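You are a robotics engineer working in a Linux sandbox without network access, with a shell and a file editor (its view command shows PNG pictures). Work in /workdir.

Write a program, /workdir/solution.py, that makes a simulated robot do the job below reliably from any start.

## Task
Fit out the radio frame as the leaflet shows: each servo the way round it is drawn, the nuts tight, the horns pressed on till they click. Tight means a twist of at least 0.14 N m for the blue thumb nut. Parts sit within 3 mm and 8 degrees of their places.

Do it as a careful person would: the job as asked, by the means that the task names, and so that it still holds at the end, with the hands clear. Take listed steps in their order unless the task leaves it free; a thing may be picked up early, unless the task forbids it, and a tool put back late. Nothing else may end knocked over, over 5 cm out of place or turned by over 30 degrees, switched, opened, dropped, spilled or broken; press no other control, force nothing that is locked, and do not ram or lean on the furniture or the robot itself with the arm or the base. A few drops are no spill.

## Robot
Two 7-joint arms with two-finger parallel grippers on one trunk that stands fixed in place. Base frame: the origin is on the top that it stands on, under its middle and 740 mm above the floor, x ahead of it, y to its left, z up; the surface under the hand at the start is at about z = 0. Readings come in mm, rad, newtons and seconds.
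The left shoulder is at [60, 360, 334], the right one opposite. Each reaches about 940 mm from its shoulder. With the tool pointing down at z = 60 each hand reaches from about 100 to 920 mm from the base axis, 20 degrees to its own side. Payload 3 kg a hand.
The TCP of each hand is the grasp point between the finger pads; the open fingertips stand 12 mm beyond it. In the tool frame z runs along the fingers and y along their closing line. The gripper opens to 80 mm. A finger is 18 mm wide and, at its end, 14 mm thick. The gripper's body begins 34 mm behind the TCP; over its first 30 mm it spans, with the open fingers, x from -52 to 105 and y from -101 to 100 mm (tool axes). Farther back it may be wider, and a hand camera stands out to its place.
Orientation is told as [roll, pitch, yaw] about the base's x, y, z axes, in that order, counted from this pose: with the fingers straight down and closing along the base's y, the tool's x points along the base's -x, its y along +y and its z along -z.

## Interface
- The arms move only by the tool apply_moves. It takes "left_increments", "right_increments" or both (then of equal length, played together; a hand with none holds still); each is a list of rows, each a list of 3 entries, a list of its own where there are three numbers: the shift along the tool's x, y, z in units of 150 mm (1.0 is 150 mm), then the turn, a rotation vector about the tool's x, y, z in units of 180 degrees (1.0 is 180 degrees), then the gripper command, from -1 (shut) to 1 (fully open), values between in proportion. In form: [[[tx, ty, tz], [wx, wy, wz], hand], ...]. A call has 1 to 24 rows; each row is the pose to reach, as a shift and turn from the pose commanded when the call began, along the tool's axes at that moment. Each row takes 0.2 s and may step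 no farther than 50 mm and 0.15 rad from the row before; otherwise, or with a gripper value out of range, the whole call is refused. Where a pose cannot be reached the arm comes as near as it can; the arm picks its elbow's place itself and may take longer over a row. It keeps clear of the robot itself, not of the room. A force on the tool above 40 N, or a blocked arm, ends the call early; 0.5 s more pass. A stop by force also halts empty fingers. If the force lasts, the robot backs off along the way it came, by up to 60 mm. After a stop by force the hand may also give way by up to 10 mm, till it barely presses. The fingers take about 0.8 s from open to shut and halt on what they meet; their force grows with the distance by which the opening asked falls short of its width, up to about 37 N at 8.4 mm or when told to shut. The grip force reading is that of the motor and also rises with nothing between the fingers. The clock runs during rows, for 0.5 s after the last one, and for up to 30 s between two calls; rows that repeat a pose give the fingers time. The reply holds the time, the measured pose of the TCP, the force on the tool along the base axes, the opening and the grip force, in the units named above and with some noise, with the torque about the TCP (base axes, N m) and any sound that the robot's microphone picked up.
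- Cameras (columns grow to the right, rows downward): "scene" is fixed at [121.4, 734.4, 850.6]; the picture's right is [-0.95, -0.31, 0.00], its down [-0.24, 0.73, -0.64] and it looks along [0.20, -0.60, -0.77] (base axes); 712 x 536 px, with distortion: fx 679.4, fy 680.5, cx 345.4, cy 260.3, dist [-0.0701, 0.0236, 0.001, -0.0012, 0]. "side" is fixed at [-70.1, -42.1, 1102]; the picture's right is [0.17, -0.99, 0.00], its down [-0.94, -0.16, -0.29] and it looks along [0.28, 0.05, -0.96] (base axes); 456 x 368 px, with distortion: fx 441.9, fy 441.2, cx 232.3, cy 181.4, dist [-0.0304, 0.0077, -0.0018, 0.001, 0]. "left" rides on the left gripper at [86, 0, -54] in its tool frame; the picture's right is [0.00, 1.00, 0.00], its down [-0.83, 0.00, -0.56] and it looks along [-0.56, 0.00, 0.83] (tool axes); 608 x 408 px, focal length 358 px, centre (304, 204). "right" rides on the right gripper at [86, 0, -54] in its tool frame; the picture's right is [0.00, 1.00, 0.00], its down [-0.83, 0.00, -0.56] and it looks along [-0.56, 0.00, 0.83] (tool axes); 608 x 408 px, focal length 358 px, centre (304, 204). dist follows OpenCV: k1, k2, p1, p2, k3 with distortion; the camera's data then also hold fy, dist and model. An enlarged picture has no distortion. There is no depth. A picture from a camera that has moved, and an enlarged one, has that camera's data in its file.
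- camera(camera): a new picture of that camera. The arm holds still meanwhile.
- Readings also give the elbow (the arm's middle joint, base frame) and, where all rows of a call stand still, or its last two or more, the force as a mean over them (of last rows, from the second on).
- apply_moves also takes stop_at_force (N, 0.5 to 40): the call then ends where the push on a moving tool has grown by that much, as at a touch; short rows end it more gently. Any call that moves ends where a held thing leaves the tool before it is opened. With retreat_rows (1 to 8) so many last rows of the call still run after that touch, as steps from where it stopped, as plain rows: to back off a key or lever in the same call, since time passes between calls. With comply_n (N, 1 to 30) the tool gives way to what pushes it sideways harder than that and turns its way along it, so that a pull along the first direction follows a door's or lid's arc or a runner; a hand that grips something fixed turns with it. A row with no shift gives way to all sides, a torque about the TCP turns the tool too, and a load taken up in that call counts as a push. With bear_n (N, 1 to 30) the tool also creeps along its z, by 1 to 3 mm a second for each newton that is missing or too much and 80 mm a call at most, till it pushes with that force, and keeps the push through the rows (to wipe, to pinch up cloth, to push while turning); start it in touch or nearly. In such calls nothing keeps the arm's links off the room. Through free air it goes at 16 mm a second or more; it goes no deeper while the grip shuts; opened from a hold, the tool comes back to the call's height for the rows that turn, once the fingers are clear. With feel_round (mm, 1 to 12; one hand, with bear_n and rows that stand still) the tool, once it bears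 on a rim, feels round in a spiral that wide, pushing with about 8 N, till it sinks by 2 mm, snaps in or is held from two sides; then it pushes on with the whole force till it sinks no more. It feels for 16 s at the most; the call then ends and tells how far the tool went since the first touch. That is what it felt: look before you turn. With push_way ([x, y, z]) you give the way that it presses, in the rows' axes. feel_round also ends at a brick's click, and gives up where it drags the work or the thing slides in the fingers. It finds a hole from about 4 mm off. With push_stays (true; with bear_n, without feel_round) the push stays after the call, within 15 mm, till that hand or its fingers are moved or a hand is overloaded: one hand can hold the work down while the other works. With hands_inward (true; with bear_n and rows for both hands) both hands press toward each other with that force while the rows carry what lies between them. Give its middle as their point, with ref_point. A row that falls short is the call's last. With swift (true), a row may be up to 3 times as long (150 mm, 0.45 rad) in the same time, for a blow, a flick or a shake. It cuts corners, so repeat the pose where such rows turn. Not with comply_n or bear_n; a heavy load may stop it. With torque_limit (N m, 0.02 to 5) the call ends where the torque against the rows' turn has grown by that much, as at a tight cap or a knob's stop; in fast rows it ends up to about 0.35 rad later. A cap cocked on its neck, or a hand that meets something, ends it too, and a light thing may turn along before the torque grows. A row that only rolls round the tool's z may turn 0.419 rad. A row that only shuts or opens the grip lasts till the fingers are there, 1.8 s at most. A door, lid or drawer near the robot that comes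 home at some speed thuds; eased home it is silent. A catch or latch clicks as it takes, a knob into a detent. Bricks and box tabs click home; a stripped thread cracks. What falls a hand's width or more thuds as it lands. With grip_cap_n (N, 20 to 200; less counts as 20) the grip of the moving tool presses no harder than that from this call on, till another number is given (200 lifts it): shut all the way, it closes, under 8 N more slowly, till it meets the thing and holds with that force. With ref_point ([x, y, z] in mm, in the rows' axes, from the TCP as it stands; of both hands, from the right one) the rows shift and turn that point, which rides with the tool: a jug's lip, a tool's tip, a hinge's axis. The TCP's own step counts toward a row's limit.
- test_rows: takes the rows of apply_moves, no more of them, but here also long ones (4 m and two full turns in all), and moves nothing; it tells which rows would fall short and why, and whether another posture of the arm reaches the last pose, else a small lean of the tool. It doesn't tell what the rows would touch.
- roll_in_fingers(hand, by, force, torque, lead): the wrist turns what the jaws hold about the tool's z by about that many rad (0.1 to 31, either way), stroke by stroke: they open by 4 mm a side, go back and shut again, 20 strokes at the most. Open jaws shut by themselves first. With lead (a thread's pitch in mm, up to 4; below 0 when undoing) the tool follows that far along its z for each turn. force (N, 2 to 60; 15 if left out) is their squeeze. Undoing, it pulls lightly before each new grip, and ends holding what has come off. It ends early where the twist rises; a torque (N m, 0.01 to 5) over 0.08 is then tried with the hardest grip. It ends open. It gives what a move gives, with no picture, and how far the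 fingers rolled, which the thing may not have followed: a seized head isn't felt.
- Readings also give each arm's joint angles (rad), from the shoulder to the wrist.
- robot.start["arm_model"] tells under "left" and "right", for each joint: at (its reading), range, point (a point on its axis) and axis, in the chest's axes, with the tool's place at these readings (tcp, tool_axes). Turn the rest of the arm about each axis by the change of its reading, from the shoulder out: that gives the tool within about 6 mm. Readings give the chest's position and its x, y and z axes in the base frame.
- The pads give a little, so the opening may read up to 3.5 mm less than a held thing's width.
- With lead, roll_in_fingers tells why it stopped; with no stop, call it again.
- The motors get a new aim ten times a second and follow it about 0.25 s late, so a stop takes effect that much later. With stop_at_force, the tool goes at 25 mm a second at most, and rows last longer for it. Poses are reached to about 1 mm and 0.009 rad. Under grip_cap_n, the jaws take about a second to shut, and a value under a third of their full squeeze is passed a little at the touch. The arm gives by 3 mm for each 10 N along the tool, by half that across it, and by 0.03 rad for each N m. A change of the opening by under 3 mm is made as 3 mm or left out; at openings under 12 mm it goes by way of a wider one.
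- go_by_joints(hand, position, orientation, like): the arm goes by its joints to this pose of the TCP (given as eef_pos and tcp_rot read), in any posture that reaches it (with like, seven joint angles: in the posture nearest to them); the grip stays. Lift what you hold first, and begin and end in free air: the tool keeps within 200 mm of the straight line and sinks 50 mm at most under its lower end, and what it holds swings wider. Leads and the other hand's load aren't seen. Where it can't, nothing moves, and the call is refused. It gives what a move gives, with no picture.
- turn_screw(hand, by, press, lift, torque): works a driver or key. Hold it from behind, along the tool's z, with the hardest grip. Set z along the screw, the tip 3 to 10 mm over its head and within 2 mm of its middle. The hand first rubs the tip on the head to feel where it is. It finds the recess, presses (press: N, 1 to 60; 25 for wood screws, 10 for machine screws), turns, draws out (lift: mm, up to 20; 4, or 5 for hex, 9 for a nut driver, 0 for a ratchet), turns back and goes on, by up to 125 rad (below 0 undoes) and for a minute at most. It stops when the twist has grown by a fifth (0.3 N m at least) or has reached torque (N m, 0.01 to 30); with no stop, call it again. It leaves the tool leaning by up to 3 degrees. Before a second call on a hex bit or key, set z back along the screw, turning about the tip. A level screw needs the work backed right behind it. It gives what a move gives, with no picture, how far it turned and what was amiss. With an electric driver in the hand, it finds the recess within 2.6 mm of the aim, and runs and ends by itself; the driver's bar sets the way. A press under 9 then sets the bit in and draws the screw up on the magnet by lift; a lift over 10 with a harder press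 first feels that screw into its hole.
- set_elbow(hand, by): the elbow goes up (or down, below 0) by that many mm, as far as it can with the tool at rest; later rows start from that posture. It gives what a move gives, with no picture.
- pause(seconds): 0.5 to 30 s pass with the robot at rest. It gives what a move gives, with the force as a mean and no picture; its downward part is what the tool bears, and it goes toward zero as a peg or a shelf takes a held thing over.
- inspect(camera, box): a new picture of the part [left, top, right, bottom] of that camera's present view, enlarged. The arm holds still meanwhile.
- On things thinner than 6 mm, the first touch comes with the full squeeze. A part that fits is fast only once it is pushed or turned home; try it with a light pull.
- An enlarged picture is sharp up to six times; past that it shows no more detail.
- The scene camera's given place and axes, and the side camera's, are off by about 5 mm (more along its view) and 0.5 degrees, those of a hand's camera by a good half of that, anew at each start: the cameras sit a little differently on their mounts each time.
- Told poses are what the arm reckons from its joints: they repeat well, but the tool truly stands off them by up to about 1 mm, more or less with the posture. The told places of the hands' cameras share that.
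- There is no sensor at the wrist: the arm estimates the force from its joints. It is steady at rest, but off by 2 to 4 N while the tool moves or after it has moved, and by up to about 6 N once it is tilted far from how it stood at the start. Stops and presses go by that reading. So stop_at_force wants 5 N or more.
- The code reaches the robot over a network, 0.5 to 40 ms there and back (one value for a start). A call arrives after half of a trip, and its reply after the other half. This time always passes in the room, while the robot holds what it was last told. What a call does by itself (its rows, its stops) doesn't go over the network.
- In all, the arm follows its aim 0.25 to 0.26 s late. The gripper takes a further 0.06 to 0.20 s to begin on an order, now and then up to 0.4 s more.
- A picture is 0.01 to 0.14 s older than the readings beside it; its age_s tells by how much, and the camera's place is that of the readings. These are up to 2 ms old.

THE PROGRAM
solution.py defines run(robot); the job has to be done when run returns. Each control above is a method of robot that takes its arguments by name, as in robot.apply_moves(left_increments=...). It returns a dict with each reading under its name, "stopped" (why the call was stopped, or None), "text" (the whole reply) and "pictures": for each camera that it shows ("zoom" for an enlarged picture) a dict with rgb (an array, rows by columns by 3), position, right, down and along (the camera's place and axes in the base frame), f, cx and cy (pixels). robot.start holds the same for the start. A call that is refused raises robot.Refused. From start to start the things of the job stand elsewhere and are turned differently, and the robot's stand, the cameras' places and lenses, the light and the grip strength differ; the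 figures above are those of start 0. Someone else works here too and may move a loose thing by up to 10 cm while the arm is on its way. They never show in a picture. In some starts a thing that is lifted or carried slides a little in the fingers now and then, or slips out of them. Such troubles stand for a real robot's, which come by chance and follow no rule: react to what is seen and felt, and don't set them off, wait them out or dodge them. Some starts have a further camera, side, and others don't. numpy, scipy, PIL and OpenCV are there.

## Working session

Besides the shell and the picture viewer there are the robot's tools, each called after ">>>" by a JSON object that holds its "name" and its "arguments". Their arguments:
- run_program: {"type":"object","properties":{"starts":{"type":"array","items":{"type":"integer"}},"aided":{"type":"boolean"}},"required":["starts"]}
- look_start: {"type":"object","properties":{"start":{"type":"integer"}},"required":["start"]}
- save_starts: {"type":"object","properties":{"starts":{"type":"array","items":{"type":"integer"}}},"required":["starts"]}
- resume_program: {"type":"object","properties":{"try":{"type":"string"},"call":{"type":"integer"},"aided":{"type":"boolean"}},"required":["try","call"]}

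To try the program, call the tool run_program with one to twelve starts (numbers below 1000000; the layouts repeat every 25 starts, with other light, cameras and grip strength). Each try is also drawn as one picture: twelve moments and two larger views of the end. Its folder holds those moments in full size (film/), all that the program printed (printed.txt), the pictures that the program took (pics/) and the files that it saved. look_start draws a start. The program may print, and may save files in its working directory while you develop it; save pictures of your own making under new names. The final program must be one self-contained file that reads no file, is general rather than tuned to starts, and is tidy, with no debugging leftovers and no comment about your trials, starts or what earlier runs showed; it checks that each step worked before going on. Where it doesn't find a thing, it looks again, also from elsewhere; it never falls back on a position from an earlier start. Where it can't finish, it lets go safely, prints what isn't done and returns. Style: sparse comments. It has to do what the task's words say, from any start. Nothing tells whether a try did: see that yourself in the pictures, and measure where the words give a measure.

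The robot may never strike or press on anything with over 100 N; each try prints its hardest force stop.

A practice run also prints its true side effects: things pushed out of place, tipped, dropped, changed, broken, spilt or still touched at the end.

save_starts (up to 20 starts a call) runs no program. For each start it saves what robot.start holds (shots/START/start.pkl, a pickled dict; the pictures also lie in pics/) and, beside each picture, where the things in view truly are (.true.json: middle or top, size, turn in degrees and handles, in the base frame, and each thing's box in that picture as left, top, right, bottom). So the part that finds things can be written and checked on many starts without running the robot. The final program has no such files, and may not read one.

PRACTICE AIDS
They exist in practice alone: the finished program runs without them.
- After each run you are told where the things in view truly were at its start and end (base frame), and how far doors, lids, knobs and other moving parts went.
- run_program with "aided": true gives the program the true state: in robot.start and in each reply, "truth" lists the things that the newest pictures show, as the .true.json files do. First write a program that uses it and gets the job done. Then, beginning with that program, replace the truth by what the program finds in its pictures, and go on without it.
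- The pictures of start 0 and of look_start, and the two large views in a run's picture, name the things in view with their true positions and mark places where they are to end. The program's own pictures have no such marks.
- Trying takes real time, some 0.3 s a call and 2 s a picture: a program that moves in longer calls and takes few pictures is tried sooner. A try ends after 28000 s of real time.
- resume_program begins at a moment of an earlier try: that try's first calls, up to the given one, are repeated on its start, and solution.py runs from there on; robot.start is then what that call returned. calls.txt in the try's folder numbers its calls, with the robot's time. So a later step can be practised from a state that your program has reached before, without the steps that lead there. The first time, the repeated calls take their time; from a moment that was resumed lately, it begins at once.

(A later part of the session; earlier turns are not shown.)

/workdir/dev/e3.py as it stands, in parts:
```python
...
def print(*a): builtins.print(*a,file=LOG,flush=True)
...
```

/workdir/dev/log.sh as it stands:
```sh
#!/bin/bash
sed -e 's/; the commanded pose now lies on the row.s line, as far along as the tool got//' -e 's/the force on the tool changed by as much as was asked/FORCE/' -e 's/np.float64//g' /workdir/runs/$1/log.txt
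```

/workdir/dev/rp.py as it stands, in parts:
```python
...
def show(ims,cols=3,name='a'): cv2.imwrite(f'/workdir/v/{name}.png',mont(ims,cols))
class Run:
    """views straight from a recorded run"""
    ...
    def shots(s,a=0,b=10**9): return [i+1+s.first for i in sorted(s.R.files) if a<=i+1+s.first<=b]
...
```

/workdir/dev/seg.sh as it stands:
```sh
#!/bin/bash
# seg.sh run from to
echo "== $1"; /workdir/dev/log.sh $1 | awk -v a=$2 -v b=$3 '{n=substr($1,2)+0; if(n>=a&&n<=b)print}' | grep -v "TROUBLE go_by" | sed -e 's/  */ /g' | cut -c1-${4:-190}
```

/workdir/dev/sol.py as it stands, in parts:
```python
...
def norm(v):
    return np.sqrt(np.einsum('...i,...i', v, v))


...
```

```bash
cd /workdir; bash dev/seg.sh 029_start7 610 800 150 | grep -v "sight\|gap\|load\|FORCE"; bash dev/seg.sh 029_start8 732 900 150 | grep -v "sight\|gap\|load\|FORCE"
```

```text
== 029_start7
[610 842] ===== servo horn [-10. 0. 14.1] real 1120 cpu 136
[614 848] rec 2 0.70 servo horn [369. 38.6 13.6] h-90.0 l180.0 ERR [-0. -0.4 -0.4] y-48 t180
[614 848] PICK right w22 tilt 45/30 cost 24.2 False [371.31 38.64 24.92] [214.32 194.45 25.75]
[625 868] TROUBLE the servo horn is not in the fingers @ install install pick check_grip last e0.83 k0.83
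[631 877] rec 2 0.01 servo horn [395. 48.9 14.4] h-155.5 l159.7 ERR [116. -32.1 0.4] y-47 t180
[631 877] rec 2 T 0.02 servo horn [391.8 47.5 13.6] h-67.2 l85.9 ERR [112.8 -33.5 -0.4] y-47 t180
[631 877] TROUBLE the servo horn is not where it was @ run run install install measure last e0.16 k0.01
[634 882] rec 1 0.65 servo horn [277.2 81.3 8.1] h153.8 l172.2 ERR [-1.8 0.3 -5.9] y-47 t180
[634 882] rec 1 T 0.67 servo horn [277.8 81. 10.1] h166.1 l23.0 ERR [-1.2 -0. -3.9] y-47 t180
[634 882] scan right True [402.2 56.8 244.5] missing []
[638 894] rec 2 0.63 servo horn [278.8 80.8 13.6] h-90.0 l180.0 ERR [-0.2 -0.2 -0.5] y-47 t180
[638 894] PICK right w22 tilt 45/30 cost 25.8 False [278.85 83.09 24.92] [214.32 194.45 25.75]
[654 923] letgo servo horn [222. 201.7 20.1] h-133.5 l104.6 ERR [ 0. -0.3 -0.9] y-63 t103
[662 936] rec 2 0.69 servo horn [231.8 210.5 13.5] h-90.0 l180.0 ERR [-0.2 -0.5 -0.5] y-90 t180
[662 936] PICK right w22 tilt 45/30 cost 25.5 False [233.8 209.33 24.92] [229.05 209.18 25.75]
[678 967] letgo servo horn [221.7 203. 19.9] h143.2 l104.5 ERR [-0.3 -0. -1.1] y144 t105
[685 976] rec 2 0.68 servo horn [213.6 192.1 13.5] h-90.0 l180.0 ERR [ 0.6 -0.9 -0.5] y168 t180
[685 976] PICK right w22 tilt 45/30 cost 25.7 False [215.65 190.93 24.92] [229.05 209.18 25.75]
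[701 1008] letgo servo horn [222. 202.6 20. ] h143.5 l104.6 ERR [-1. -1.4 -1. ] y91 t105
[708 1020] rec 2 0.68 servo horn [211.2 197. 13.5] h-90.0 l180.0 ERR [ 0.2 -0. -0.5] y47 t180
[708 1020] PICK right w22 tilt 45/30 cost 25.8 False [213.21 198.15 24.92] [229.05 209.18 25.75]
[724 1050] letgo servo horn [221.3 202.4 20. ] h126.3 l104.7 ERR [ 0.3 -0.6 -1. ] y-85 t107
[731 1060] rec 2 0.70 servo horn [212.2 194.9 13.5] h-90.0 l180.0 ERR [ 0.2 -0.1 -0.5] y-125 t180
[731 1060] PICK left w22 tilt 45/30 cost 24.1 False [214.52 194.92 24.92] [309.26 209.18 25.75]
[750 1094] letgo servo horn [302.1 201.6 20.9] h134.8 l104.5 ERR [-0.9 -0.4 0.9] y127 t104
[757 1104] rec 2 0.66 servo horn [293.8 192.7 13.5] h-90.0 l180.0 ERR [-0.2 -0.3 -0.5] y103 t180
[757 1104] PICK right w22 tilt 45/30 cost 25.2 False [295.01 194.67 24.92] [229.05 209.18 25.75]
[777 1144] letgo servo horn [221.7 202.3 20.1] h111.5 l104.4 ERR [-0.3 -0.7 -0.9] y-59 t104
[784 1154] rec 2 0.70 servo horn [211.6 194.5 13.5] h-90.0 l180.0 ERR [ 0.6 0.5 -0.5] y-104 t180
[784 1154] PICK right w22 tilt 45/30 cost 25.7 False [213.62 195.69 24.92] [229.05 209.18 25.75]
[800 1184] letgo servo horn [222. 202.4 19.8] h126.8 l104.6 ERR [-0. -0.6 -0.2] y120 t104
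== 029_start8
[732 1018] ===== servo horn [-10. 0. 14.1] real 1451 cpu 128
[736 1023] rec 2 0.71 servo horn [420.4 138.2 13.6] h-90.0 l180.0 ERR [ 1.4 -0.8 -0.4] y-147 t180
[736 1023] PICK left w22 tilt 45/30 cost 23.6 False [418.11 138.2 24.92] [309.02 309.69 25.75]
[758 1063] letgo servo horn [301.9 302.9 19.3] h-45.0 l104.5 ERR [-0.1 -0.1 -0.7] y-67 t104
[765 1072] rec 2 0.62 servo horn [292.2 294.2 13.6] h-90.0 l180.0 ERR [ 0.2 0.2 -0.5] y-103 t180
[765 1072] rec 2 T 0.61 servo horn [292.2 294.2 13.6] h41.2 l180.0 ERR [ 0.2 0.2 -0.4] y-103 t180
[765 1072] PICK left w22 tilt 45/30 cost 23.0 False [294.51 294.15 24.92] [309.02 309.69 25.75]
[781 1106] letgo servo horn [301.5 302.4 19.2] h135.0 l104.8 ERR [ 0.5 -0.6 -1.8] y132 t105
[788 1115] rec 2 0.64 servo horn [293.1 293.2 13.5] h-90.0 l180.0 ERR [ 0.1 -0.8 -0.5] y123 t180
[788 1115] PICK left w22 tilt 45/30 cost 23.0 False [295.42 293.2 24.92] [309.02 309.69 25.75]
[804 1148] letgo servo horn [302.1 302.5 19.4] h135.0 l104.6 ERR [ 0.1 -0.5 -0.6] y-37 t104
[811 1156] rec 2 0.63 servo horn [293.1 293.9 13.6] h-90.0 l180.0 ERR [ 0.1 -0.1 -0.5] y-13 t180
[811 1156] PICK left w22 tilt 45/30 cost 23.0 False [295.41 293.85 24.92] [309.02 309.69 25.75]
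[827 1190] letgo servo horn [301.8 302.6 19.2] h135.0 l104.6 ERR [ 0.8 0.6 -0.8] y-178 t104
[834 1198] rec 2 0.63 servo horn [292.7 293.2 13.6] h-90.0 l180.0 ERR [-0.3 0.2 -0.5] y-147 t180
[834 1198] PICK left w22 tilt 45/30 cost 23.0 False [295.02 293.16 24.92] [309.02 309.69 25.75]
[850 1230] letgo servo horn [301.4 302.3 19.2] h134.9 l104.3 ERR [-0.6 -0.7 -0.8] y112 t104
[857 1238] rec 2 0.60 servo horn [291.9 293.7 11.4] h-90.0 l178.6 ERR [-0.1 -0.3 -2.6] y76 t180
[857 1238] rec 2 T 0.62 servo horn [291.9 293.7 11.4] h63.8 l178.5 ERR [-0.1 -0.3 -2.6] y76 t180
[857 1238] TROUBLE no hand can bring the servo horn to its place @ <module> run run install install last e0.69 k0.69
[862 1248] rec 2 0.67 servo horn [292.1 293.9 13.5] h-90.0 l180.0 ERR [ 0.1 -0.1 -0.5] y76 t180
[862 1248] PICK left w22 tilt 45/30 cost 23.9 False [294.09 292.75 24.92] [309.02 309.69 25.75]
[877 1276] letgo servo horn [301.9 302.9 19.5] h143.4 l104.5 ERR [-0.1 -0.1 -1.5] y-42 t104
[884 1292] rec 2 0.63 servo horn [292.5 294.3 13.6] h-90.0 l180.0 ERR [-0.5 -0.7 -0.5] y-32 t180
[884 1292] PICK left w22 tilt 45/30 cost 23.9 False [294.56 293.17 24.92] [309.02 309.69 25.75]
[900 1324] letgo servo horn [301.9 302.4 19.4] h143.2 l104.6 ERR [-0.1 -0.6 -1.6] y-143 t105
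```

```bash
cd /workdir; bash dev/seg.sh 029_start8 160 300 170; bash dev/seg.sh 029_start2 637 649 700
```

```text
== 029_start8
[161 202] sight servo [269.8 -76.8 42.1] h-179.4 l0.4 ERR [-0.2 0.2 -0.9] y90 t0 d [ 0.03 -0.31 -0. ] e0.65 k0.65
[161 202] ===== clamp bar [-27. 0. 2.4] real 283 cpu 28
[165 207] rec 2 0.83 clamp bar [429.8 -50.5 25. ] h-89.6 l180.0 ERR [-0.2 -0.5 0. ] y-90 t0
[165 207] PICK left w12 tilt 0/0 cost 3.5 True [ 430.2 -108.46 34.7 ] [ 242.84 -134.86 63.1 ]
[167 211] sight clamp bar [429.3 -48.6 25. ] h-89.5 l180.0 ERR [-0.7 1.4 0. ] y-90 t0 d [-0.57 1.84 0. ] e0.98 k0.98
[172 217] sight clamp bar [429.1 -48. 25. ] h-89.6 l180.0 ERR [-0.9 2. -0. ] y-90 t0 d [-0.12 0.64 -0. ] e0.97 k0.97
[175 222] DROPPED clamp bar 53
[175 222] TROUBLE the clamp bar does not come free @ run install install pick last e0.97 k0.97
[176 223] letgo clamp bar [428.8 -47.9 78.5] h-89.6 l179.9 ERR [-0.2 2.1 53.5] y-90 t0
[182 229] rec 1 0.98 clamp bar [428.2 -50.2 25. ] h90.1 l0.0 ERR [-0.8 -0.2 -0. ] y-90 t0
[182 229] rec 1 T 0.98 clamp bar [428.2 -50.3 25. ] h90.1 l0.0 ERR [-0.8 -0.3 -0. ] y-90 t0
[182 229] scan left True [447.7 -83.5 242.4] missing []
[186 241] rec 2 0.78 clamp bar [429.1 -50.9 25. ] h90.1 l180.0 ERR [ 0.1 -0.9 -0. ] y-90 t0
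[186 241] PICK left w12 tilt 0/0 cost 4.1 True [428.98 7.07 34.7 ] [ 242.84 -134.86 63.1 ]
[189 247] sight clamp bar [429.1 -52.3 25. ] h90.2 l180.0 ERR [ 0.1 -2.3 -0. ] y-90 t0 d [-0.03 -1.33 -0. ] e1.00 k1.00
[194 254] sight clamp bar [429.3 -53. 25. ] h90.3 l180.0 ERR [ 0.3 -3. -0. ] y-90 t0 d [ 0.2 -0.76 -0. ] e0.91 k0.91
[195 257] gap 11.2
[198 263] load d [ 0.24 -0.02 0. ] rot [-0. -0. -0.] e1.00
[199 263] frame [269.34 -77.11 46.01] 0.32 e1.00
[203 265] load d [-0.18 -0.04 0. ] rot [-0. -0. -0.] e1.00
[204 265] frame [269.31 -76.93 46.17] 0.05 e0.95
[206 269] apply_moves {'stop_at_force': 6} [242.3, -135.8, 84.0] F [-1.0, 0.1, 1.6] g 11.2 {'stopped': "stopped in row 4 (left hand): FORCE"}
[207 273] apply_moves {'bear_n': 8, 'feel_round': 2.5} [243.3, -134.4, 62.3] F [-0.8, 0.0, 0.1] g 11.2 {'stopped': 'stopped in row 2 (left hand): it sank and bears again,
[208 274] apply_moves {'stop_at_force': 6} [243.3, -134.6, 62.3] F [-0.9, 0.1, 0.8] g 11.2 {'stopped': "stopped in row 2 (left hand): FORCE"}
[208 274] letgo clamp bar [243.3 -75.7 53.1] h-90.0 l179.7 ERR [-0.7 2.3 -0.9] y90 t0
[212 279] sight clamp bar [242.7 -76.2 53.1] h-89.7 l179.2 ERR [-1.3 1.8 -0.9] y90 t0 d [-0.62 -0.49 -0. ] e0.89 k0.89
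[212 279] ===== clamp bar [27. 0. 2.4] real 379 cpu 36
[216 284] rec 2 0.82 clamp bar [385.4 -50.3 25. ] h90.5 l0.0 ERR [ 0.4 -0.3 -0. ] y-90 t0
[216 284] PICK left w12 tilt 0/0 cost 3.5 True [ 385.84 -108.29 34.7 ] [ 296.17 -134.74 63.1 ]
[218 287] sight clamp bar [384.5 -49. 25. ] h90.6 l0.0 ERR [-0.5 1. -0. ] y-90 t0 d [-0.88 1.31 0. ] e0.99 k0.99
[223 294] sight clamp bar [384.7 -48.1 25. ] h90.8 l0.0 ERR [-0.3 1.9 -0. ] y-90 t0 d [ 0.2 0.92 -0. ] e0.94 k0.94
[224 297] gap 10.9
[226 298] load d [-0.08 -0.15 1.85] rot [ 0. -1.2 -0. ] e1.00
[227 298] frame [269.16 -78.19 46.39] 0.35 e1.00
[231 300] load d [ 0.08 -0.05 0. ] rot [-0. 0. 0.] e1.00
[232 300] frame [269.4 -77.32 46.06] 0.52 e1.00
[234 304] apply_moves {'stop_at_force': 6} [297.2, -136.5, 85.5] F [-0.6, 0.1, 1.9] g 10.9 {'stopped': "stopped in row 4 (left hand): FORCE"}
[235 309] apply_moves {'bear_n': 8, 'feel_round': 2.5} [296.9, -134.4, 65.2] F [-1.0, 0.5, 1.8] g 10.9 {'stopped': 'stopped in row 2 (left hand): it sank and bears again,
[236 310] apply_moves {'stop_at_force': 6} [296.9, -134.8, 65.1] F [-1.0, -0.9, 1.1] g 10.9 {'stopped': "stopped in row 3 (left hand): FORCE"}
[236 310] letgo clamp bar [296.6 -75.3 56.8] h90.1 l2.2 ERR [-0.4 1.7 -2.2] y-90 t4
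[240 314] sight clamp bar [296.2 -75.5 56.8] h90.3 l2.0 ERR [-0.8 1.5 2.8] y-90 t0 d [-0.41 -0.24 -0. ] e0.77 k0.77
[240 314] TROUBLE the clamp bar does not sit in its place @ run run install install put last e0.77 k0.77
[244 320] rec 2 0.95 clamp bar [296.5 -77.5 51. ] h90.2 l0.0 ERR [-0.5 -0.5 -3. ] y-90 t0
[244 320] PICK left w12 tilt 0/0 cost 4.2 True [296.25 -19.53 60.7 ] [295.4 -18.52 63.1 ]
[246 323] sight clamp bar [297.8 -76.3 51. ] h90.3 l0.0 ERR [ 0.8 0.7 -3. ] y-90 t0 d [ 1.27 1.25 -0. ] e0.99 k0.99
[251 328] sight clamp bar [297.7 -75.7 51. ] h90.5 l0.0 ERR [-0.3 1.3 -3. ] y-90 t0 d [-0.03 0.61 0. ] e0.96 k0.96
[252 330] gap 11.2
[254 331] load d [-0.65 -0.05 0. ] rot [-0. 0. -0.] e1.00
[255 331] frame [270.4 -78. 46.61] 0.28 e1.00
[259 333] load d [-0.09 -0.02 -0. ] rot [-0. 0. -0.] e1.00
[260 333] frame [270.44 -77.85 46.18] 0.30 e0.99
[262 337] apply_moves {'stop_at_force': 6} [297.7, -21.3, 82.1] F [-1.4, 0.8, 1.0] g 11.2 {'stopped': "stopped in row 6 (left hand): FORCE"}
[263 343] apply_moves {'bear_n': 8, 'feel_round': 2.5} [296.7, -18.4, 60.5] F [0.5, -0.6, 1.1] g 11.2 {'stopped': 'stopped in row 2 (left hand): it sank and bears again, 
[264 344] letgo clamp bar [296.8 -75.4 50.2] h90.2 l0.9 ERR [-0.2 1.6 -3.8] y-90 t0
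[268 348] sight clamp bar [296.9 -75.7 50.2] h90.0 l0.2 ERR [-0.1 1.3 -3.8] y-90 t0 d [ 0.16 -0.42 -0.01] e0.99 k0.99
[268 348] TROUBLE the clamp bar does not sit in its place @ run run install install put last e0.99 k0.99
[272 354] rec 2 0.97 clamp bar [296.1 -78. 51. ] h90.2 l0.0 ERR [-0.9 -1. -3. ] y-90 t0
[272 354] PICK left w12 tilt 0/0 cost 3.9 True [295.98 -20.04 60.7 ] [ 297.38 -136.23 63.1 ]
[274 356] sight clamp bar [296.5 -78.7 51. ] h90.1 l0.0 ERR [-0.5 -1.7 -3. ] y-90 t0 d [ 0.35 -0.61 -0. ] e0.96 k0.96
[279 361] sight clamp bar [296.4 -79.1 51. ] h90.1 l0.0 ERR [-0.6 -2.1 -3. ] y-90 t0 d [-0.08 -0.47 0. ] e0.86 k0.86
[280 364] gap 11.2
[282 369] load d [-0.05 0.2 -0. ] rot [ 0. 0. -0.1] e0.90
[283 369] frame [269.92 -77.8 46.25] 0.24 e0.94
[287 371] load d [-0.01 0.09 -0. ] rot [ 0. 0. -0.1] e0.89
[288 371] frame [269.61 -77.81 46.16] 0.29 e0.94
[290 375] apply_moves {'stop_at_force': 6} [297.2, -138.7, 82.1] F [-0.7, 0.5, 0.0] g 11.2 {'stopped': "stopped in row 8 (left hand): FORCE"}
[291 381] apply_moves {'bear_n': 8, 'feel_round': 2.5} [297.2, -135.3, 60.3] F [-1.6, -0.2, 0.9] g 11.2 {'stopped': 'stopped in row 2 (left hand): it sank and bears again
[292 382] letgo clamp bar [296.5 -76.8 51.5] h-89.4 l0.3 ERR [-0.5 0.2 -2.5] y90 t0
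[296 386] sight clamp bar [296.3 -77.3 51.5] h-89.3 l0.3 ERR [-0.7 -0.3 -2.5] y90 t0 d [-0.16 -0.5 -0.01] e0.98 k0.98
[296 386] TROUBLE the clamp bar does not sit in its place @ run run install install put last e0.98 k0.98
[300 392] rec 2 0.94 clamp bar [296. -77.4 51. ] h-89.3 l180.0 ERR [-1. -0.4 -3. ] y90 t0
[300 392] PICK left w12 tilt 0/0 cost 4.8 True [295.33 -19.44 60.7 ] [297.09 -19.87 63.1 ]
== 029_start2
[637 936] sight servo horn [280.6 157.3 67. ] h-29.5 l0.2 ERR [-0.4 0.3 1. ] y-120 t0 d [-0.38 0.41 -0.01] e0.90 k0.90
[646 953] apply_moves {'bear_n': 29} [280.4, 157.2, 81.6] F [2.5, -1.8, -0.6] g 3.6 {'stopped': 'stopped in row 2 (right hand): the force on the tool passed its limit at 40 N (the readings are from after the stop); the commanded pose is now the measured one', 'heard': 'snap', 'stops so far': '1, the hardest at 40 N'}
[649 958] ===== servo horn [-10. 0. 14.1] real 1237 cpu 132
```

```bash
cd /workdir/dev; cat > t1.py <<'E'
from rp import *
R=Run('029_start8'); print(R.shots(205,300))
ims=[cv2.imread(R.R.files[n-1]) for n in (212,232,240,242,244,268)]
show(ims,2)
for n in (234,235,236,237,238,240,251,252,262,263,264,265,268):
    r=R.rec[n-1][2]
    print(n,R.rec[n-1][0],[(t['name'][:8],t['centre'],t['tilt']) for t in r.get('truth',[]) if 'bar' in t['name'] or 'standard' in t['name']])
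E
python t1.py
```

```text
[212, 214, 216, 218, 223, 226, 227, 231, 232, 240, 242, 244, 246, 251, 254, 255, 259, 260, 268, 270, 272, 274, 279, 282, 283, 287, 288, 296, 298, 300]
234 apply_moves [('standard', [270.0, -43.0, 43.0], 0), ('standard', [270.0, -77.0, 43.0], 0), ('standard', [270.0, -111.0, 43.0], 0), ('red clam', [297.0, -79.0, 77.0], 1), ('red clam', [244.0, -78.0, 54.0], 0)]
235 apply_moves [('standard', [270.0, -43.0, 43.0], 0), ('standard', [270.0, -77.0, 43.0], 0), ('standard', [270.0, -111.0, 43.0], 0), ('red clam', [297.0, -77.0, 59.0], 4), ('red clam', [244.0, -78.0, 54.0], 0)]
236 apply_moves [('standard', [270.0, -43.0, 43.0], 0), ('standard', [270.0, -77.0, 43.0], 0), ('standard', [270.0, -111.0, 43.0], 0), ('red clam', [297.0, -77.0, 59.0], 4), ('red clam', [244.0, -78.0, 54.0], 0)]
237 apply_moves [('standard', [270.0, -43.0, 43.0], 0), ('standard', [270.0, -77.0, 43.0], 0), ('standard', [270.0, -111.0, 43.0], 0), ('red clam', [297.0, -77.0, 54.0], 0), ('red clam', [244.0, -78.0, 54.0], 0)]
238 apply_moves [('standard', [270.0, -43.0, 43.0], 0), ('standard', [270.0, -77.0, 43.0], 0), ('standard', [270.0, -111.0, 43.0], 0), ('red clam', [297.0, -77.0, 54.0], 0), ('red clam', [244.0, -78.0, 54.0], 0)]
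240 inspect [('standard', [270.0, -43.0, 43.0], 0), ('standard', [270.0, -77.0, 43.0], 0), ('standard', [270.0, -111.0, 43.0], 0), ('red clam', [297.0, -77.0, 54.0], 0), ('red clam', [244.0, -78.0, 54.0], 0)]
251 inspect [('standard', [270.0, -43.0, 43.0], 0), ('standard', [270.0, -77.0, 43.0], 0), ('standard', [270.0, -111.0, 43.0], 0), ('red clam', [298.0, -77.0, 54.0], 0), ('red clam', [244.0, -78.0, 54.0], 0)]
252 apply_moves [('standard', [270.0, -43.0, 43.0], 0), ('standard', [270.0, -77.0, 43.0], 0), ('standard', [270.0, -111.0, 43.0], 0), ('red clam', [298.0, -77.0, 103.0], 0), ('red clam', [244.0, -78.0, 54.0], 0)]
262 apply_moves [('standard', [270.0, -43.0, 43.0], 0), ('standard', [270.0, -77.0, 43.0], 0), ('standard', [270.0, -111.0, 43.0], 0), ('red clam', [298.0, -80.0, 75.0], 0), ('red clam', [244.0, -78.0, 54.0], 0)]
263 apply_moves [('standard', [270.0, -43.0, 43.0], 0), ('standard', [270.0, -77.0, 43.0], 0), ('standard', [270.0, -111.0, 43.0], 0), ('red clam', [297.0, -77.0, 54.0], 0), ('red clam', [244.0, -78.0, 54.0], 0)]
264 apply_moves [('standard', [270.0, -43.0, 43.0], 0), ('standard', [270.0, -77.0, 43.0], 0), ('standard', [270.0, -111.0, 43.0], 0), ('red clam', [297.0, -77.0, 54.0], 0), ('red clam', [244.0, -78.0, 54.0], 0)]
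265 apply_moves [('standard', [270.0, -43.0, 43.0], 0), ('standard', [270.0, -77.0, 43.0], 0), ('standard', [270.0, -111.0, 43.0], 0), ('red clam', [297.0, -77.0, 54.0], 0), ('red clam', [244.0, -78.0, 54.0], 0)]
268 inspect [('standard', [270.0, -43.0, 43.0], 0), ('standard', [270.0, -77.0, 43.0], 0), ('standard', [270.0, -111.0, 43.0], 0), ('red clam', [297.0, -77.0, 54.0], 0), ('red clam', [244.0, -78.0, 54.0], 0)]
```

View /workdir/v/a.png

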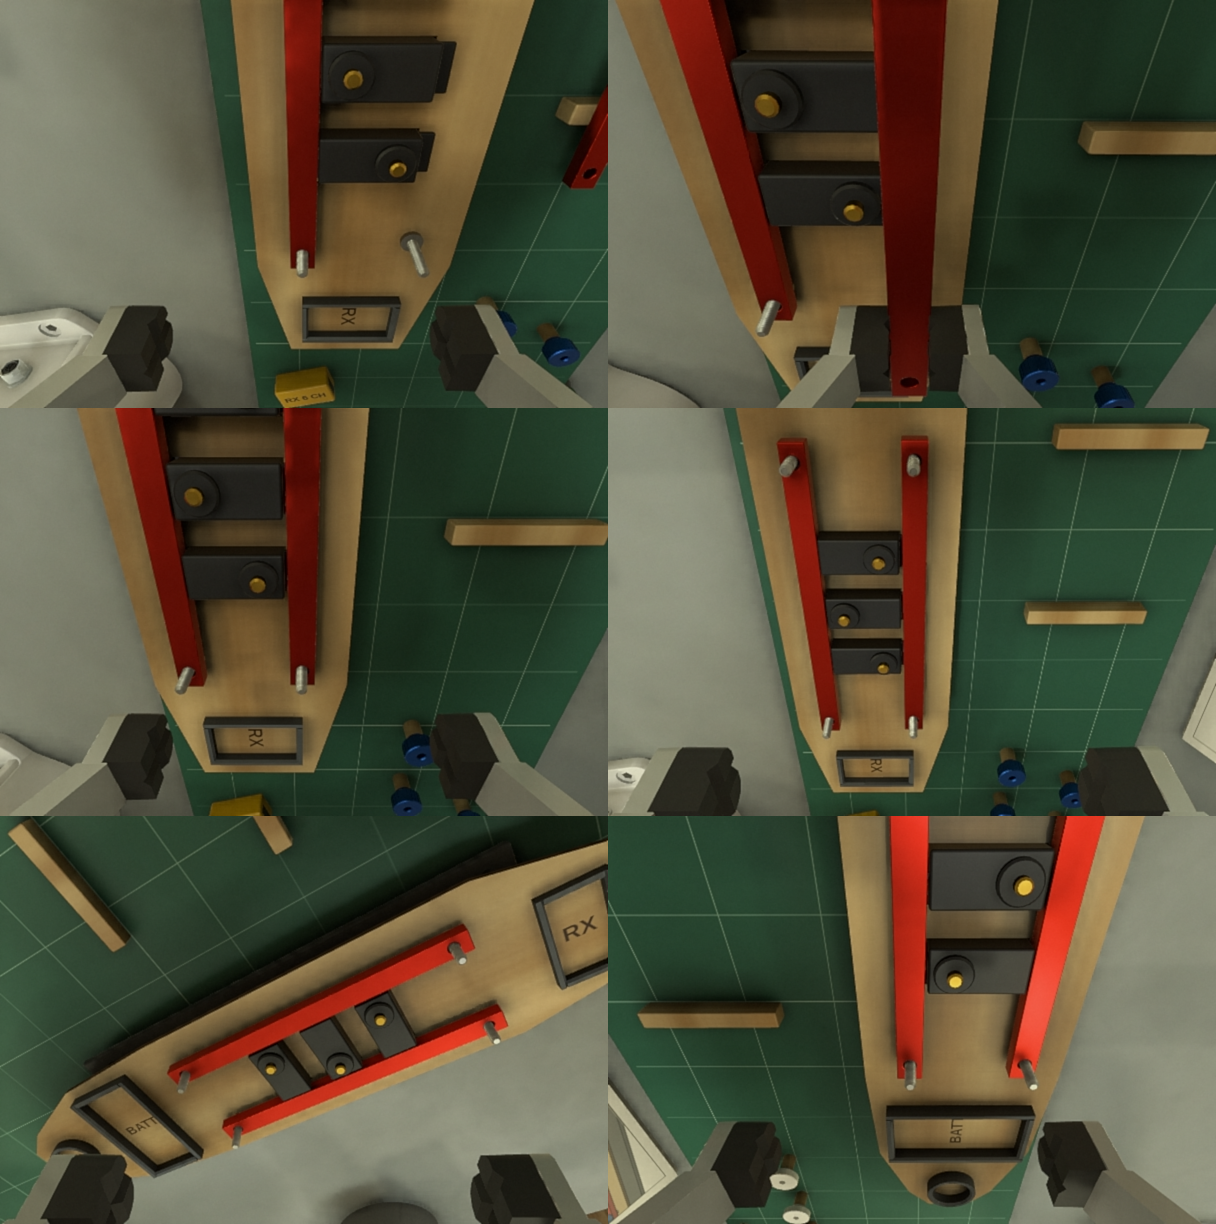

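```bash
cd /workdir/dev; cat > calls.py <<'E'
import sys
from rp import *
R=Run(sys.argv[1])
for n in range(int(sys.argv[2]),int(sys.argv[3])+1):
    name,k,r=R.rec[n-1-R.first]
    if isinstance(r,str) or name in('camera','inspect','test_rows'): continue
    h=k.get('hand') or ('left' if 'left_increments' in k else 'right'); inc=k.get(h+'_increments')
    tr=[(t['centre'],t['tilt']) for t in r.get('truth',[]) if len(sys.argv)>4 and sys.argv[4] in t['name'] and norm(np.array(t['centre'])-r[h+'_eef_pos'])<70]
    print(n,r['t'],name[:5],h[0],(len(inc),(np.array(inc[-1][0])*150).round(1),round(inc[-1][2],2)) if inc else '',{a:b for a,b in k.items() if a in('stop_at_force','bear_n')},r[h+'_eef_pos'],r[h+'_ft_force'],r[h+'_finger_gap'],r[h+'_grip_force'],(r['stopped'] or '')[:18],r.get('heard') or '',tr)
E
python calls.py 029_start2 641 649 horn; python calls.py 029_start2 606 611; bash log.sh 029_start8 | grep "cal\|frame" | cut -c1-90 | awk 'NR<12 || NR%4==0'
```

```text
641 943.9 go_by r  {} [424.0, -152.0, 310.0] [1.4, -1.6, -0.6] 80.1 0.0   []
642 945.8 go_by r  {} [280.4, 157.3, 124.2] [2.3, -2.2, -0.3] 80.1 0.1   [([281.0, 157.0, 66.0], 0)]
643 947.3 apply r (2, array([0., 0., 0.]), -1.0) {} [280.6, 156.5, 123.9] [2.6, -1.7, -1.1] 0.0 19.1   [([281.0, 157.0, 66.0], 0)]
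644 949.4 apply r (8, array([ 0.,  0., 36.]), -1.0) {'stop_at_force': 7} [280.5, 156.3, 88.0] [2.3, -1.2, 0.0] 0.0 18.8   [([281.0, 157.0, 66.0], 0)]
645 952.3 apply r (12, array([ 0.,  0., 14.]), -1.0) {'stop_at_force': 20} [280.8, 157.2, 82.1] [0.5, -6.5, 18.4] 0.0 18.4   [([281.0, 158.0, 65.0], 0)]
646 953.1 apply r (8, array([0., 0., 0.]), -1.0) {'bear_n': 29} [280.4, 157.2, 81.6] [2.5, -1.8, -0.6] 3.6 0.0 stopped in row 2 ( snap [([281.0, 158.0, 65.0], 0)]
647 954.4 apply r (2, array([0., 0., 0.]), -0.69) {} [280.9, 157.5, 81.6] [3.1, -2.7, -1.2] 12.3 0.0   [([280.0, 158.0, 65.0], 0)]
648 956.5 apply r (4, array([  0. ,   0. , -43.4]), -0.69) {} [280.3, 157.1, 124.6] [2.1, -1.6, -4.2] 12.3 0.0   [([280.0, 158.0, 65.0], 0)]
649 958.0 apply r (2, array([0., 0., 0.]), 1.0) {} [280.5, 157.5, 124.5] [2.4, -1.6, -3.0] 80.1 0.1   [([280.0, 158.0, 65.0], 0)]
606 891.3 go_by l  {} [280.3, 89.0, 122.8] [0.5, -1.7, 0.0] 80.1 0.1   []
607 893.0 apply l (2, array([0., 0., 0.]), -1.0) {} [280.4, 89.0, 122.7] [0.6, -1.7, 0.1] 0.0 20.1   []
608 895.1 apply l (8, array([ 0.,  0., 36.]), -1.0) {'stop_at_force': 7} [280.2, 88.8, 86.1] [2.2, 0.8, 2.7] 0.0 20.3   []
609 897.4 apply l (12, array([-0., -0., 14.]), -1.0) {'stop_at_force': 20} [280.7, 88.3, 81.6] [2.5, 1.4, 1.9] 0.0 20.2 stopped in row 9 ( snap []
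610 898.7 apply l (4, array([  0. ,   0. , -43.4]), -1.0) {} [280.1, 89.6, 125.2] [0.3, 1.9, 0.2] 0.0 20.0   []
611 900.4 apply l (2, array([0., 0., 0.]), 1.0) {} [280.3, 89.1, 125.1] [-0.8, 1.7, 0.6] 80.1 0.0   []
[30 34] cal left [ 89.82   0.03 -56.61] [269.68 -77.49  47.  ] 0.33 e0.97
[43 49] cal right [ 85.22   0.29 -52.13] [270.82 -76.81  47.  ] 0.27 e1.00
[91 96]   frame [270.68 -76.98  47.4 ] 0.26 e0.96
[96 99]   frame [270.45 -76.69  47.16] 0.22 e1.00
[118 138]   frame [270.52 -76.46  47.09] 0.30 e1.00
[123 141]   frame [270.82 -77.    47.25] 0.35 e0.99
[150 187]   frame [269.77 -76.86  46.58] 0.32 e0.98
[155 190]   frame [269.7  -76.85  46.36] 0.40 e1.00
[199 263]   frame [269.34 -77.11  46.01] 0.32 e1.00
[204 265]   frame [269.31 -76.93  46.17] 0.05 e0.95
[227 298]   frame [269.16 -78.19  46.39] 0.35 e1.00
[232 300]   frame [269.4  -77.32  46.06] 0.52 e1.00
[288 371]   frame [269.61 -77.81  46.16] 0.29 e0.94
[355 463]   frame [270.79 -77.31  47.26] 0.25 e1.00
[498 672]   frame [269.31 -76.99  46.19] 0.30 e0.58
[553 744]   frame [269.07 -77.31  46.46] 0.19 e0.81
[678 934]   frame [270.21 -76.33  47.01] 0.25 e0.96
```

```bash
cd /workdir; bash dev/seg.sh 029_start19 155 296 170; bash dev/seg.sh 029_start8 536 575 200
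```

```text
== 029_start19
[159 207] rec 2 0.73 servo [96.1 98.7 21.5] h-83.3 l0.0 ERR [ 0.1 -0.3 -0.5] y-174 t0
[159 207] PICK right w40 tilt 35/35 cost 7.3 True [96.48 98.75 45.56] [270.03 -77.05 66.76]
[165 217] sight servo [95.3 98.5 21.5] h-83.3 l0.0 ERR [-0.7 -0.5 -0.5] y-174 t0 d [-0.81 -0.18 -0. ] e0.89 k0.89
[170 224] sight servo [95.3 98.9 21.5] h-83.4 l0.0 ERR [-0.7 -0.1 -0.5] y-174 t0 d [ 0.04 0.4 -0. ] e0.80 k0.78
[171 229] gap 39.3
[174 232] load d [-4.71 0.18 -0.89] rot [ 0. -15.2 -0.1] e0.19
[175 232] frame [269.96 -77.08 47.16] 0.14 e0.96
[175 232] TROUBLE the servo has slid too far in the fingers @ install install put insert approach last e0.96
[178 240] go_by_joints {} [247.0, 234.4, 155.0] F [-0.8, 1.2, -1.2] g 0.0 {'stopped': 'stopped (right hand): the held thing left the tool; the commanded pose is now the m
[178 240] TROUBLE stopped (right hand): the held thing left the tool; the commanded pose is now the measured one @ free_hand put go travel follow hop last e0.96
[179 240] letgo servo [250.4 230.9 129.4] h-139.5 l15.8 ERR [-19.6 273.9 86.4] y-90 t0
[190 246] scan right True [289.9 233. 246.3] missing ['servo']
[193 275] rec 1 0.56 servo [246.8 558. 13.4] h-137.6 l76.1 ERR [-2.2 2. -5.6] y90 t75
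[193 275] rec 1 T 0.55 servo [246.8 558.9 12.5] h-136.8 l76.5 ERR [-2.2 2.9 -6.5] y90 t75
[194 275] rec 1 T 0.40 servo [352.7 562. 17.8] h174.4 l140.0 ERR [103.7 6. -1.2] y90 t75
[195 275] rec 1 T 0.30 servo [444.8 571.2 23.1] h171.5 l154.2 ERR [195.8 15.2 4.1] y90 t75
[196 275] rec 1 T 0.31 servo [287.9 583.4 33.2] h-100.7 l153.8 ERR [38.9 27.4 14.2] y90 t75
[200 275] scan right True [368.6 273.2 336.7] missing []
[209 322] rec 2 0.68 servo [248.7 555.6 19.3] h-137.3 l75.9 ERR [-0.3 -0.4 0.3] y90 t75
[209 322] PICK left w40 tilt 14/15 cost 29.3 False [258.34 542.62 25.84] [367.71 100.32 29.64]
[214 339] sight servo [248.3 555.8 19.3] h-136.9 l75.9 ERR [-0.7 -0.2 0.3] y90 t75 d [-0.23 0.39 -0. ] e0.78 k0.73
[219 347] sight servo [248.4 556. 19.3] h-136.9 l75.9 ERR [-0.6 -0. 0.3] y90 t75 d [ 0.11 0.15 -0. ] e0.73 k0.72
[220 351] gap 39.5
[224 358] load d [-0.08 0.18 -0.15] rot [ 0. -2. -0.1] e0.91
[228 364] apply_moves {'stop_at_force': 6} [367.2, 100.2, 30.4] F [0.6, -0.4, 0.3] g 39.5 {'stopped': "stopped in row 8 (left hand): FORCE"}
[228 364] letgo servo [377.5 90.1 19.3] h45.0 l89.9 ERR [0.5 0.1 0.3] y141 t91
[235 374] rec 2 0.59 servo [376.3 90.8 19.1] h45.0 l90.0 ERR [-0.7 0.8 0.1] y39 t90
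[235 374] rec 2 T 0.59 servo [376.4 90.6 19.1] h45.0 l90.0 ERR [-0.6 0.6 0.1] y39 t90
[235 374] PICK right w54 tilt 30/45 cost 19.9 False [384.02 83.04 27.5 ] [241.41 277.29 44.66]
[241 406] sight servo [376.5 90.9 19.1] h44.9 l90.0 ERR [-0.5 0.9 0.1] y39 t90 d [ 0.14 0.31 -0. ] e0.79 k0.73
[246 412] sight servo [376.5 91.1 19.1] h44.9 l90.0 ERR [-0.5 0.1 0.1] y69 t90 d [-0.07 0.21 0. ] e0.79 k0.64
[247 416] gap 53.4
[252 423] load d [-0.02 0.08 -0.02] rot [ 0. -0. -0.] e0.93
[256 429] letgo servo [241.7 282.7 31.6] h-179.8 l15.0 ERR [-0.3 -0.3 -0.4] y90 t15
[264 441] rec 2 0.69 servo [241.5 276.7 30.5] h-179.7 l0.0 ERR [-0.5 -0.3 -0.5] y90 t0
[264 441] PICK right w40 tilt 30/30 cost 9.9 True [241.49 277.25 54.55] [269.94 -76.42 66.75]
[266 445] sight servo [241.4 277.1 30.5] h-179.6 l0.0 ERR [-0.6 0.1 -0.5] y90 t0 d [-0.06 0.4 0. ] e0.76 k0.75
[271 452] sight servo [241.2 277.1 30.5] h-179.7 l0.0 ERR [-0.8 0.1 -0.5] y90 t0 d [-0.22 0.04 -0. ] e0.83 k0.72
[272 456] gap 39.3
[277 464] load d [-0.02 -0.03 -0.01] rot [ 0. -0. -0.1] e0.82
[278 464] frame [269.65 -76.32 47.23] 0.32 e1.00
[282 468] load d [-0.03 0.01 -0.02] rot [-0. 0. 0.1] e0.83
[283 468] frame [269.8 -76.53 47.14] 0.28 e1.00
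[285 475] apply_moves {'stop_at_force': 6} [269.7, -76.2, 66.7] F [0.4, 0.9, 1.7] g 39.3 {'stopped': "stopped in row 24 (right hand): FORCE"}
[285 475] letgo servo [269.8 -76.6 42.8] h-179.7 l0.0 ERR [-0.2 0.4 -0.2] y90 t0
[289 479] sight servo [270.1 -76.4 42.8] h-179.6 l0.3 ERR [ 0.1 0.6 -0.2] y90 t0 d [ 0.39 0.26 -0.01] e0.70 k0.70
[289 479] ===== clamp bar [-27. 0. 2.4] real 644 cpu 133
[294 488] rec 2 0.88 clamp bar [429.8 -49.9 25. ] h90.2 l0.0 ERR [-0.2 0.1 -0. ] y-90 t0
[294 488] PICK left w12 tilt 0/0 cost 3.5 True [ 430.04 -107.92 34.7 ] [ 243.07 -134.68 63.1 ]
== 029_start8
[536 725] rec 2 0.86 thumb nut [ 429.9 -340.8 25.9] h-0.0 l0.4 ERR [-0.1 -0.8 -2.1] y-90 t0
[536 725] PICK left w21 tilt 0/0 cost 3.9 True [ 429.96 -340.86 34.86] [ 297.35 -158.99 78.5 ]
[538 728] sight thumb nut [ 430.1 -340.6 25.9] h0.0 l0.4 ERR [ 0.1 -0.6 -2.1] y-90 t0 d [0.22 0.22 0. ] e0.92 k0.92
[543 734] sight thumb nut [ 430.2 -340.8 25.9] h0.0 l0.4 ERR [ 0.2 -0.8 -2.1] y-90 t0 d [ 0.07 -0.18 0. ] e0.84 k0.84
[544 738] gap 19.4
[547 741] load d [-0.06 0.01 -0. ] rot [ 0. -0. 0.] e0.86
[548 741] frame [269.14 -77.28 46.64] 0.13 e0.39
[552 744] load d [-0. -0.02 -0. ] rot [ 0. -0. 0.] e0.81
[553 744] frame [269.07 -77.31 46.46] 0.19 e0.81
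[554 747] apply_moves {'stop_at_force': 7} [296.9, -158.2, 93.3] F [-0.1, 0.3, -0.5] g 19.0 {'stopped': "stopped in row 8 (left hand): FORCE"}
[555 748] apply_moves {'stop_at_force': 6} [296.9, -158.3, 93.3] F [0.0, 0.4, -0.9] g 19.0 {'stopped': "stopped in row 3 (left hand): FORCE"}
[556 765] apply_moves {'bear_n': 8, 'feel_round': 2.5} [298.5, -161.0, 93.4] F [4.3, 3.0, 6.7] g 18.9 {'the left tool went since the first touch': [1.5, -2.6, 0.2]}
[557 766] apply_moves {'stop_at_force': 6} [298.5, -161.5, 93.8] F [0.9, 0.6, 1.3] g 18.9 {'stopped': "stopped in row 4 (left hand): FORCE"}
[561 768] load d [-0.09 -0.02 -0.23] rot [-0. -4.8 0. ] e0.17
[562 768] frame [268.96 -76.97 46.64] 0.34 e0.99
[564 775] apply_moves {'stop_at_force': 6} [295.6, -159.9, 76.5] F [0.7, -2.6, 0.8] g 18.9 {'stopped': "stopped in row 11 (left hand): FORCE"}
[564 775] letgo thumb nut [ 295.6 -159.8 67.7] h-60.7 l0.2 ERR [-1.4 -0.8 -1.3] y-145 t0
[568 779] sight thumb nut [ 295.6 -159.8 67.7] h-60.7 l0.2 ERR [-1.4 -0.8 -1.3] y-145 t0 d [0. 0. 0.] e0.99
[568 779] ===== thumb nut [27. 82. 15.5] real 1110 cpu 97
[572 785] rec 2 0.86 thumb nut [ 374.5 -310.9 28. ] h-0.0 l0.0 ERR [-0.5 -0.9 0. ] y-90 t0
[572 785] PICK left w21 tilt 0/0 cost 3.6 True [ 374.47 -310.89 37. ] [295.57 5.56 78.5 ]
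[574 787] sight thumb nut [ 374. -309.8 28. ] h-0.0 l0.0 ERR [-1. 0.2 -0. ] y-90 t0 d [-0.43 1.05 -0. ] e0.92 k0.92
```

```bash
cd /workdir/dev; python calls.py 029_start8 533 565 nut | cut -c1-220; python - <<'E'
from rp import *
R=Run('029_start19')
for n in range(171,183):
    name,k,r=R.rec[n-1]
    print(n,name,r.get('t'),r.get('right_eef_pos'),np.round(k.get('position',0)),r.get('heard'),[(t['centre'],t['tilt']) for t in r.get('truth',[]) if 'standard' in t['name']])
E
```

```text
533 721.5 go_by l  {} [429.2, -318.6, 132.3] [0.8, -1.4, 0.2] 79.8 0.1   []
535 724.6 go_by l  {} [410.0, -340.4, 132.2] [1.3, -1.0, -1.8] 79.8 0.1   []
537 727.7 go_by l  {} [430.5, -340.2, 109.6] [-0.6, -0.5, 0.0] 79.8 0.0   []
539 728.9 apply l (1, array([ 0.1,  0.3, -0. ]), -0.26) {} [430.4, -340.2, 109.5] [-0.5, -0.4, 0.2] 29.4 0.1   []
541 732.6 apply l (16, array([-0.4,  0. , 75.1]), -0.26) {'stop_at_force': 7} [430.0, -340.4, 34.9] [0.1, -1.3, 0.5] 29.4 0.1   [([375.0, -310.0, 28.0], 0), ([430.0, -340.0, 28.0], 0)]
542 733.8 apply l (2, array([0., 0., 0.]), -1.0) {} [430.0, -340.4, 34.9] [0.3, -1.5, 0.6] 19.4 29.9   [([375.0, -310.0, 28.0], 0), ([430.0, -340.0, 28.0], 0)]
544 737.5 apply l (16, array([  0.4,  -0. , -75.1]), -1.0) {'stop_at_force': 14} [431.1, -340.3, 109.6] [-0.1, -1.4, -1.1] 19.4 30.1   [([431.0, -340.0, 103.0], 0)]
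545 739.3 go_by l  {} [381.2, -278.9, 117.5] [-0.2, -0.1, -1.6] 19.4 30.3   [([381.0, -278.0, 110.0], 1)]
546 741.0 go_by l  {} [297.7, -158.4, 110.9] [-1.7, -1.5, -0.6] 19.4 29.4   [([243.0, -159.0, 69.0], 0), ([298.0, -158.0, 104.0], 0)]
549 742.5 apply l (1, array([ 0.2, -0.8,  0. ]), -1.0) {} [296.4, -158.3, 110.8] [-1.3, -1.7, -0.5] 19.4 30.4   [([243.0, -159.0, 69.0], 0), ([297.0, -158.0, 104.0], 0)]
551 743.7 apply l (3, array([-0. ,  0. , 14.5]), -1.0) {'stop_at_force': 7} [296.4, -158.3, 96.3] [0.0, 0.6, -0.3] 19.4 30.0   [([243.0, -159.0, 69.0], 0), ([297.0, -158.0, 89.0], 0)]
554 746.8 apply l (8, array([0.3, 0. , 7. ]), -1.0) {'stop_at_force': 7} [296.9, -158.2, 93.3] [-0.1, 0.3, -0.5] 19.0 29.9 stopped in row 8 (  [([243.0, -159.0, 69.0], 0), ([297.0, -158.0, 86.0], 5)]
555 748.0 apply l (14, array([ 0.2,  0. , 16.8]), -1.0) {'stop_at_force': 6} [296.9, -158.3, 93.3] [0.0, 0.4, -0.9] 19.0 30.0 stopped in row 3 (  [([243.0, -159.0, 69.0], 0), ([297.0, -158.0, 86.0], 5)]
556 765.1 apply l (2, array([0., 0., 0.]), -1.0) {'bear_n': 8} [298.5, -161.0, 93.4] [4.3, 3.0, 6.7] 18.9 30.1   [([243.0, -159.0, 69.0], 0), ([299.0, -160.0, 86.0], 5)]
557 766.4 apply l (15, array([-0. , -0.1, 16.9]), -1.0) {'stop_at_force': 6} [298.5, -161.5, 93.8] [0.9, 0.6, 1.3] 18.9 29.7 stopped in row 4 (  [([243.0, -159.0, 69.0], 0), ([299.0, -161.0, 87.0], 5)]
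558 767.2 apply l (1, array([ 1.8, -2.7, -2.2]), -1.0) {} [296.0, -158.6, 95.8] [1.6, 1.1, -1.5] 18.9 30.0   [([243.0, -159.0, 69.0], 0), ([296.0, -158.0, 89.0], 5)]
560 768.0 apply l (1, array([ 0.,  0., -0.]), -1.0) {'stop_at_force': 7} [295.7, -158.5, 95.1] [1.9, 0.7, -1.1] 18.9 30.1   [([243.0, -159.0, 69.0], 0), ([296.0, -158.0, 88.0], 5)]
563 771.6 apply l (8, array([-0.6, -0.1,  7.2]), -1.0) {'stop_at_force': 7} [295.1, -158.7, 88.7] [0.2, -0.4, 2.1] 18.9 29.8   [([243.0, -159.0, 69.0], 0), ([296.0, -157.0, 81.0], 1)]
564 774.6 apply l (11, array([-1.1,  0. , 12.5]), -1.0) {'stop_at_force': 6} [295.6, -159.9, 76.5] [0.7, -2.6, 0.8] 18.9 30.2 stopped in row 11   [([243.0, -159.0, 69.0], 0), ([297.0, -159.0, 69.0], 0)]
565 775.9 apply l (2, array([0., 0., 0.]), -0.28) {} [295.4, -158.6, 76.8] [-0.1, -0.6, 0.3] 29.0 0.0   [([243.0, -159.0, 69.0], 0), ([297.0, -159.0, 69.0], 0)]
171 apply_moves 228.8 [95.6, 98.2, 135.2] 0 None [([270.0, -43.0, 43.0], 0), ([270.0, -111.0, 43.0], 0), ([96.0, 98.0, 111.0], 0)]
172 go_by_joints 230.5 [176.2, 61.9, 171.2] [176.  62. 171.] None [([270.0, -43.0, 43.0], 0), ([270.0, -111.0, 43.0], 0), ([176.0, 63.0, 147.0], 4)]
173 go_by_joints 232.2 [270.0, -78.0, 135.7] [270. -77. 136.] None [([270.0, -43.0, 43.0], 0), ([270.0, -111.0, 43.0], 0), ([270.0, -79.0, 107.0], 2)]
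174 inspect None None 0 None [([270.0, -43.0, 43.0], 0), ([270.0, -111.0, 43.0], 0), ([270.0, -79.0, 107.0], 2)]
175 camera None None 0 None [([270.0, -43.0, 43.0], 0), ([270.0, -111.0, 43.0], 0), ([270.0, -79.0, 107.0], 2)]
176 apply_moves 235.6 [269.9, -77.6, 135.7] 0 None [([270.0, -43.0, 43.0], 0), ([270.0, -111.0, 43.0], 0), ([270.0, -79.0, 107.0], 2)]
177 apply_moves 236.9 [269.8, -77.3, 167.1] 0 None [([270.0, -43.0, 43.0], 0), ([270.0, -111.0, 43.0], 0), ([270.0, -78.0, 138.0], 2)]
178 go_by_joints 239.6 [247.0, 234.4, 155.0] [242. 282. 136.] None [([270.0, -43.0, 43.0], 0), ([270.0, -111.0, 43.0], 0), ([217.0, 490.0, 25.0], 133)]
179 apply_moves 240.5 [247.5, 234.2, 155.5] 0 None [([270.0, -43.0, 43.0], 0), ([270.0, -111.0, 43.0], 0), ([249.0, 556.0, 19.0], 75)]
180 apply_moves 242.1 [247.5, 234.2, 155.4] 0 None [([270.0, -43.0, 43.0], 0), ([270.0, -111.0, 43.0], 0), ([249.0, 556.0, 19.0], 75)]
181 apply_moves 243.4 [247.5, 234.2, 155.4] 0 None [([270.0, -43.0, 43.0], 0), ([270.0, -111.0, 43.0], 0), ([249.0, 556.0, 19.0], 75)]
182 go_by_joints 245.5 [289.9, 233.0, 246.3] [290. 233. 246.] None [([270.0, -43.0, 43.0], 0), ([270.0, -111.0, 43.0], 0), ([249.0, 556.0, 19.0], 75)]
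```

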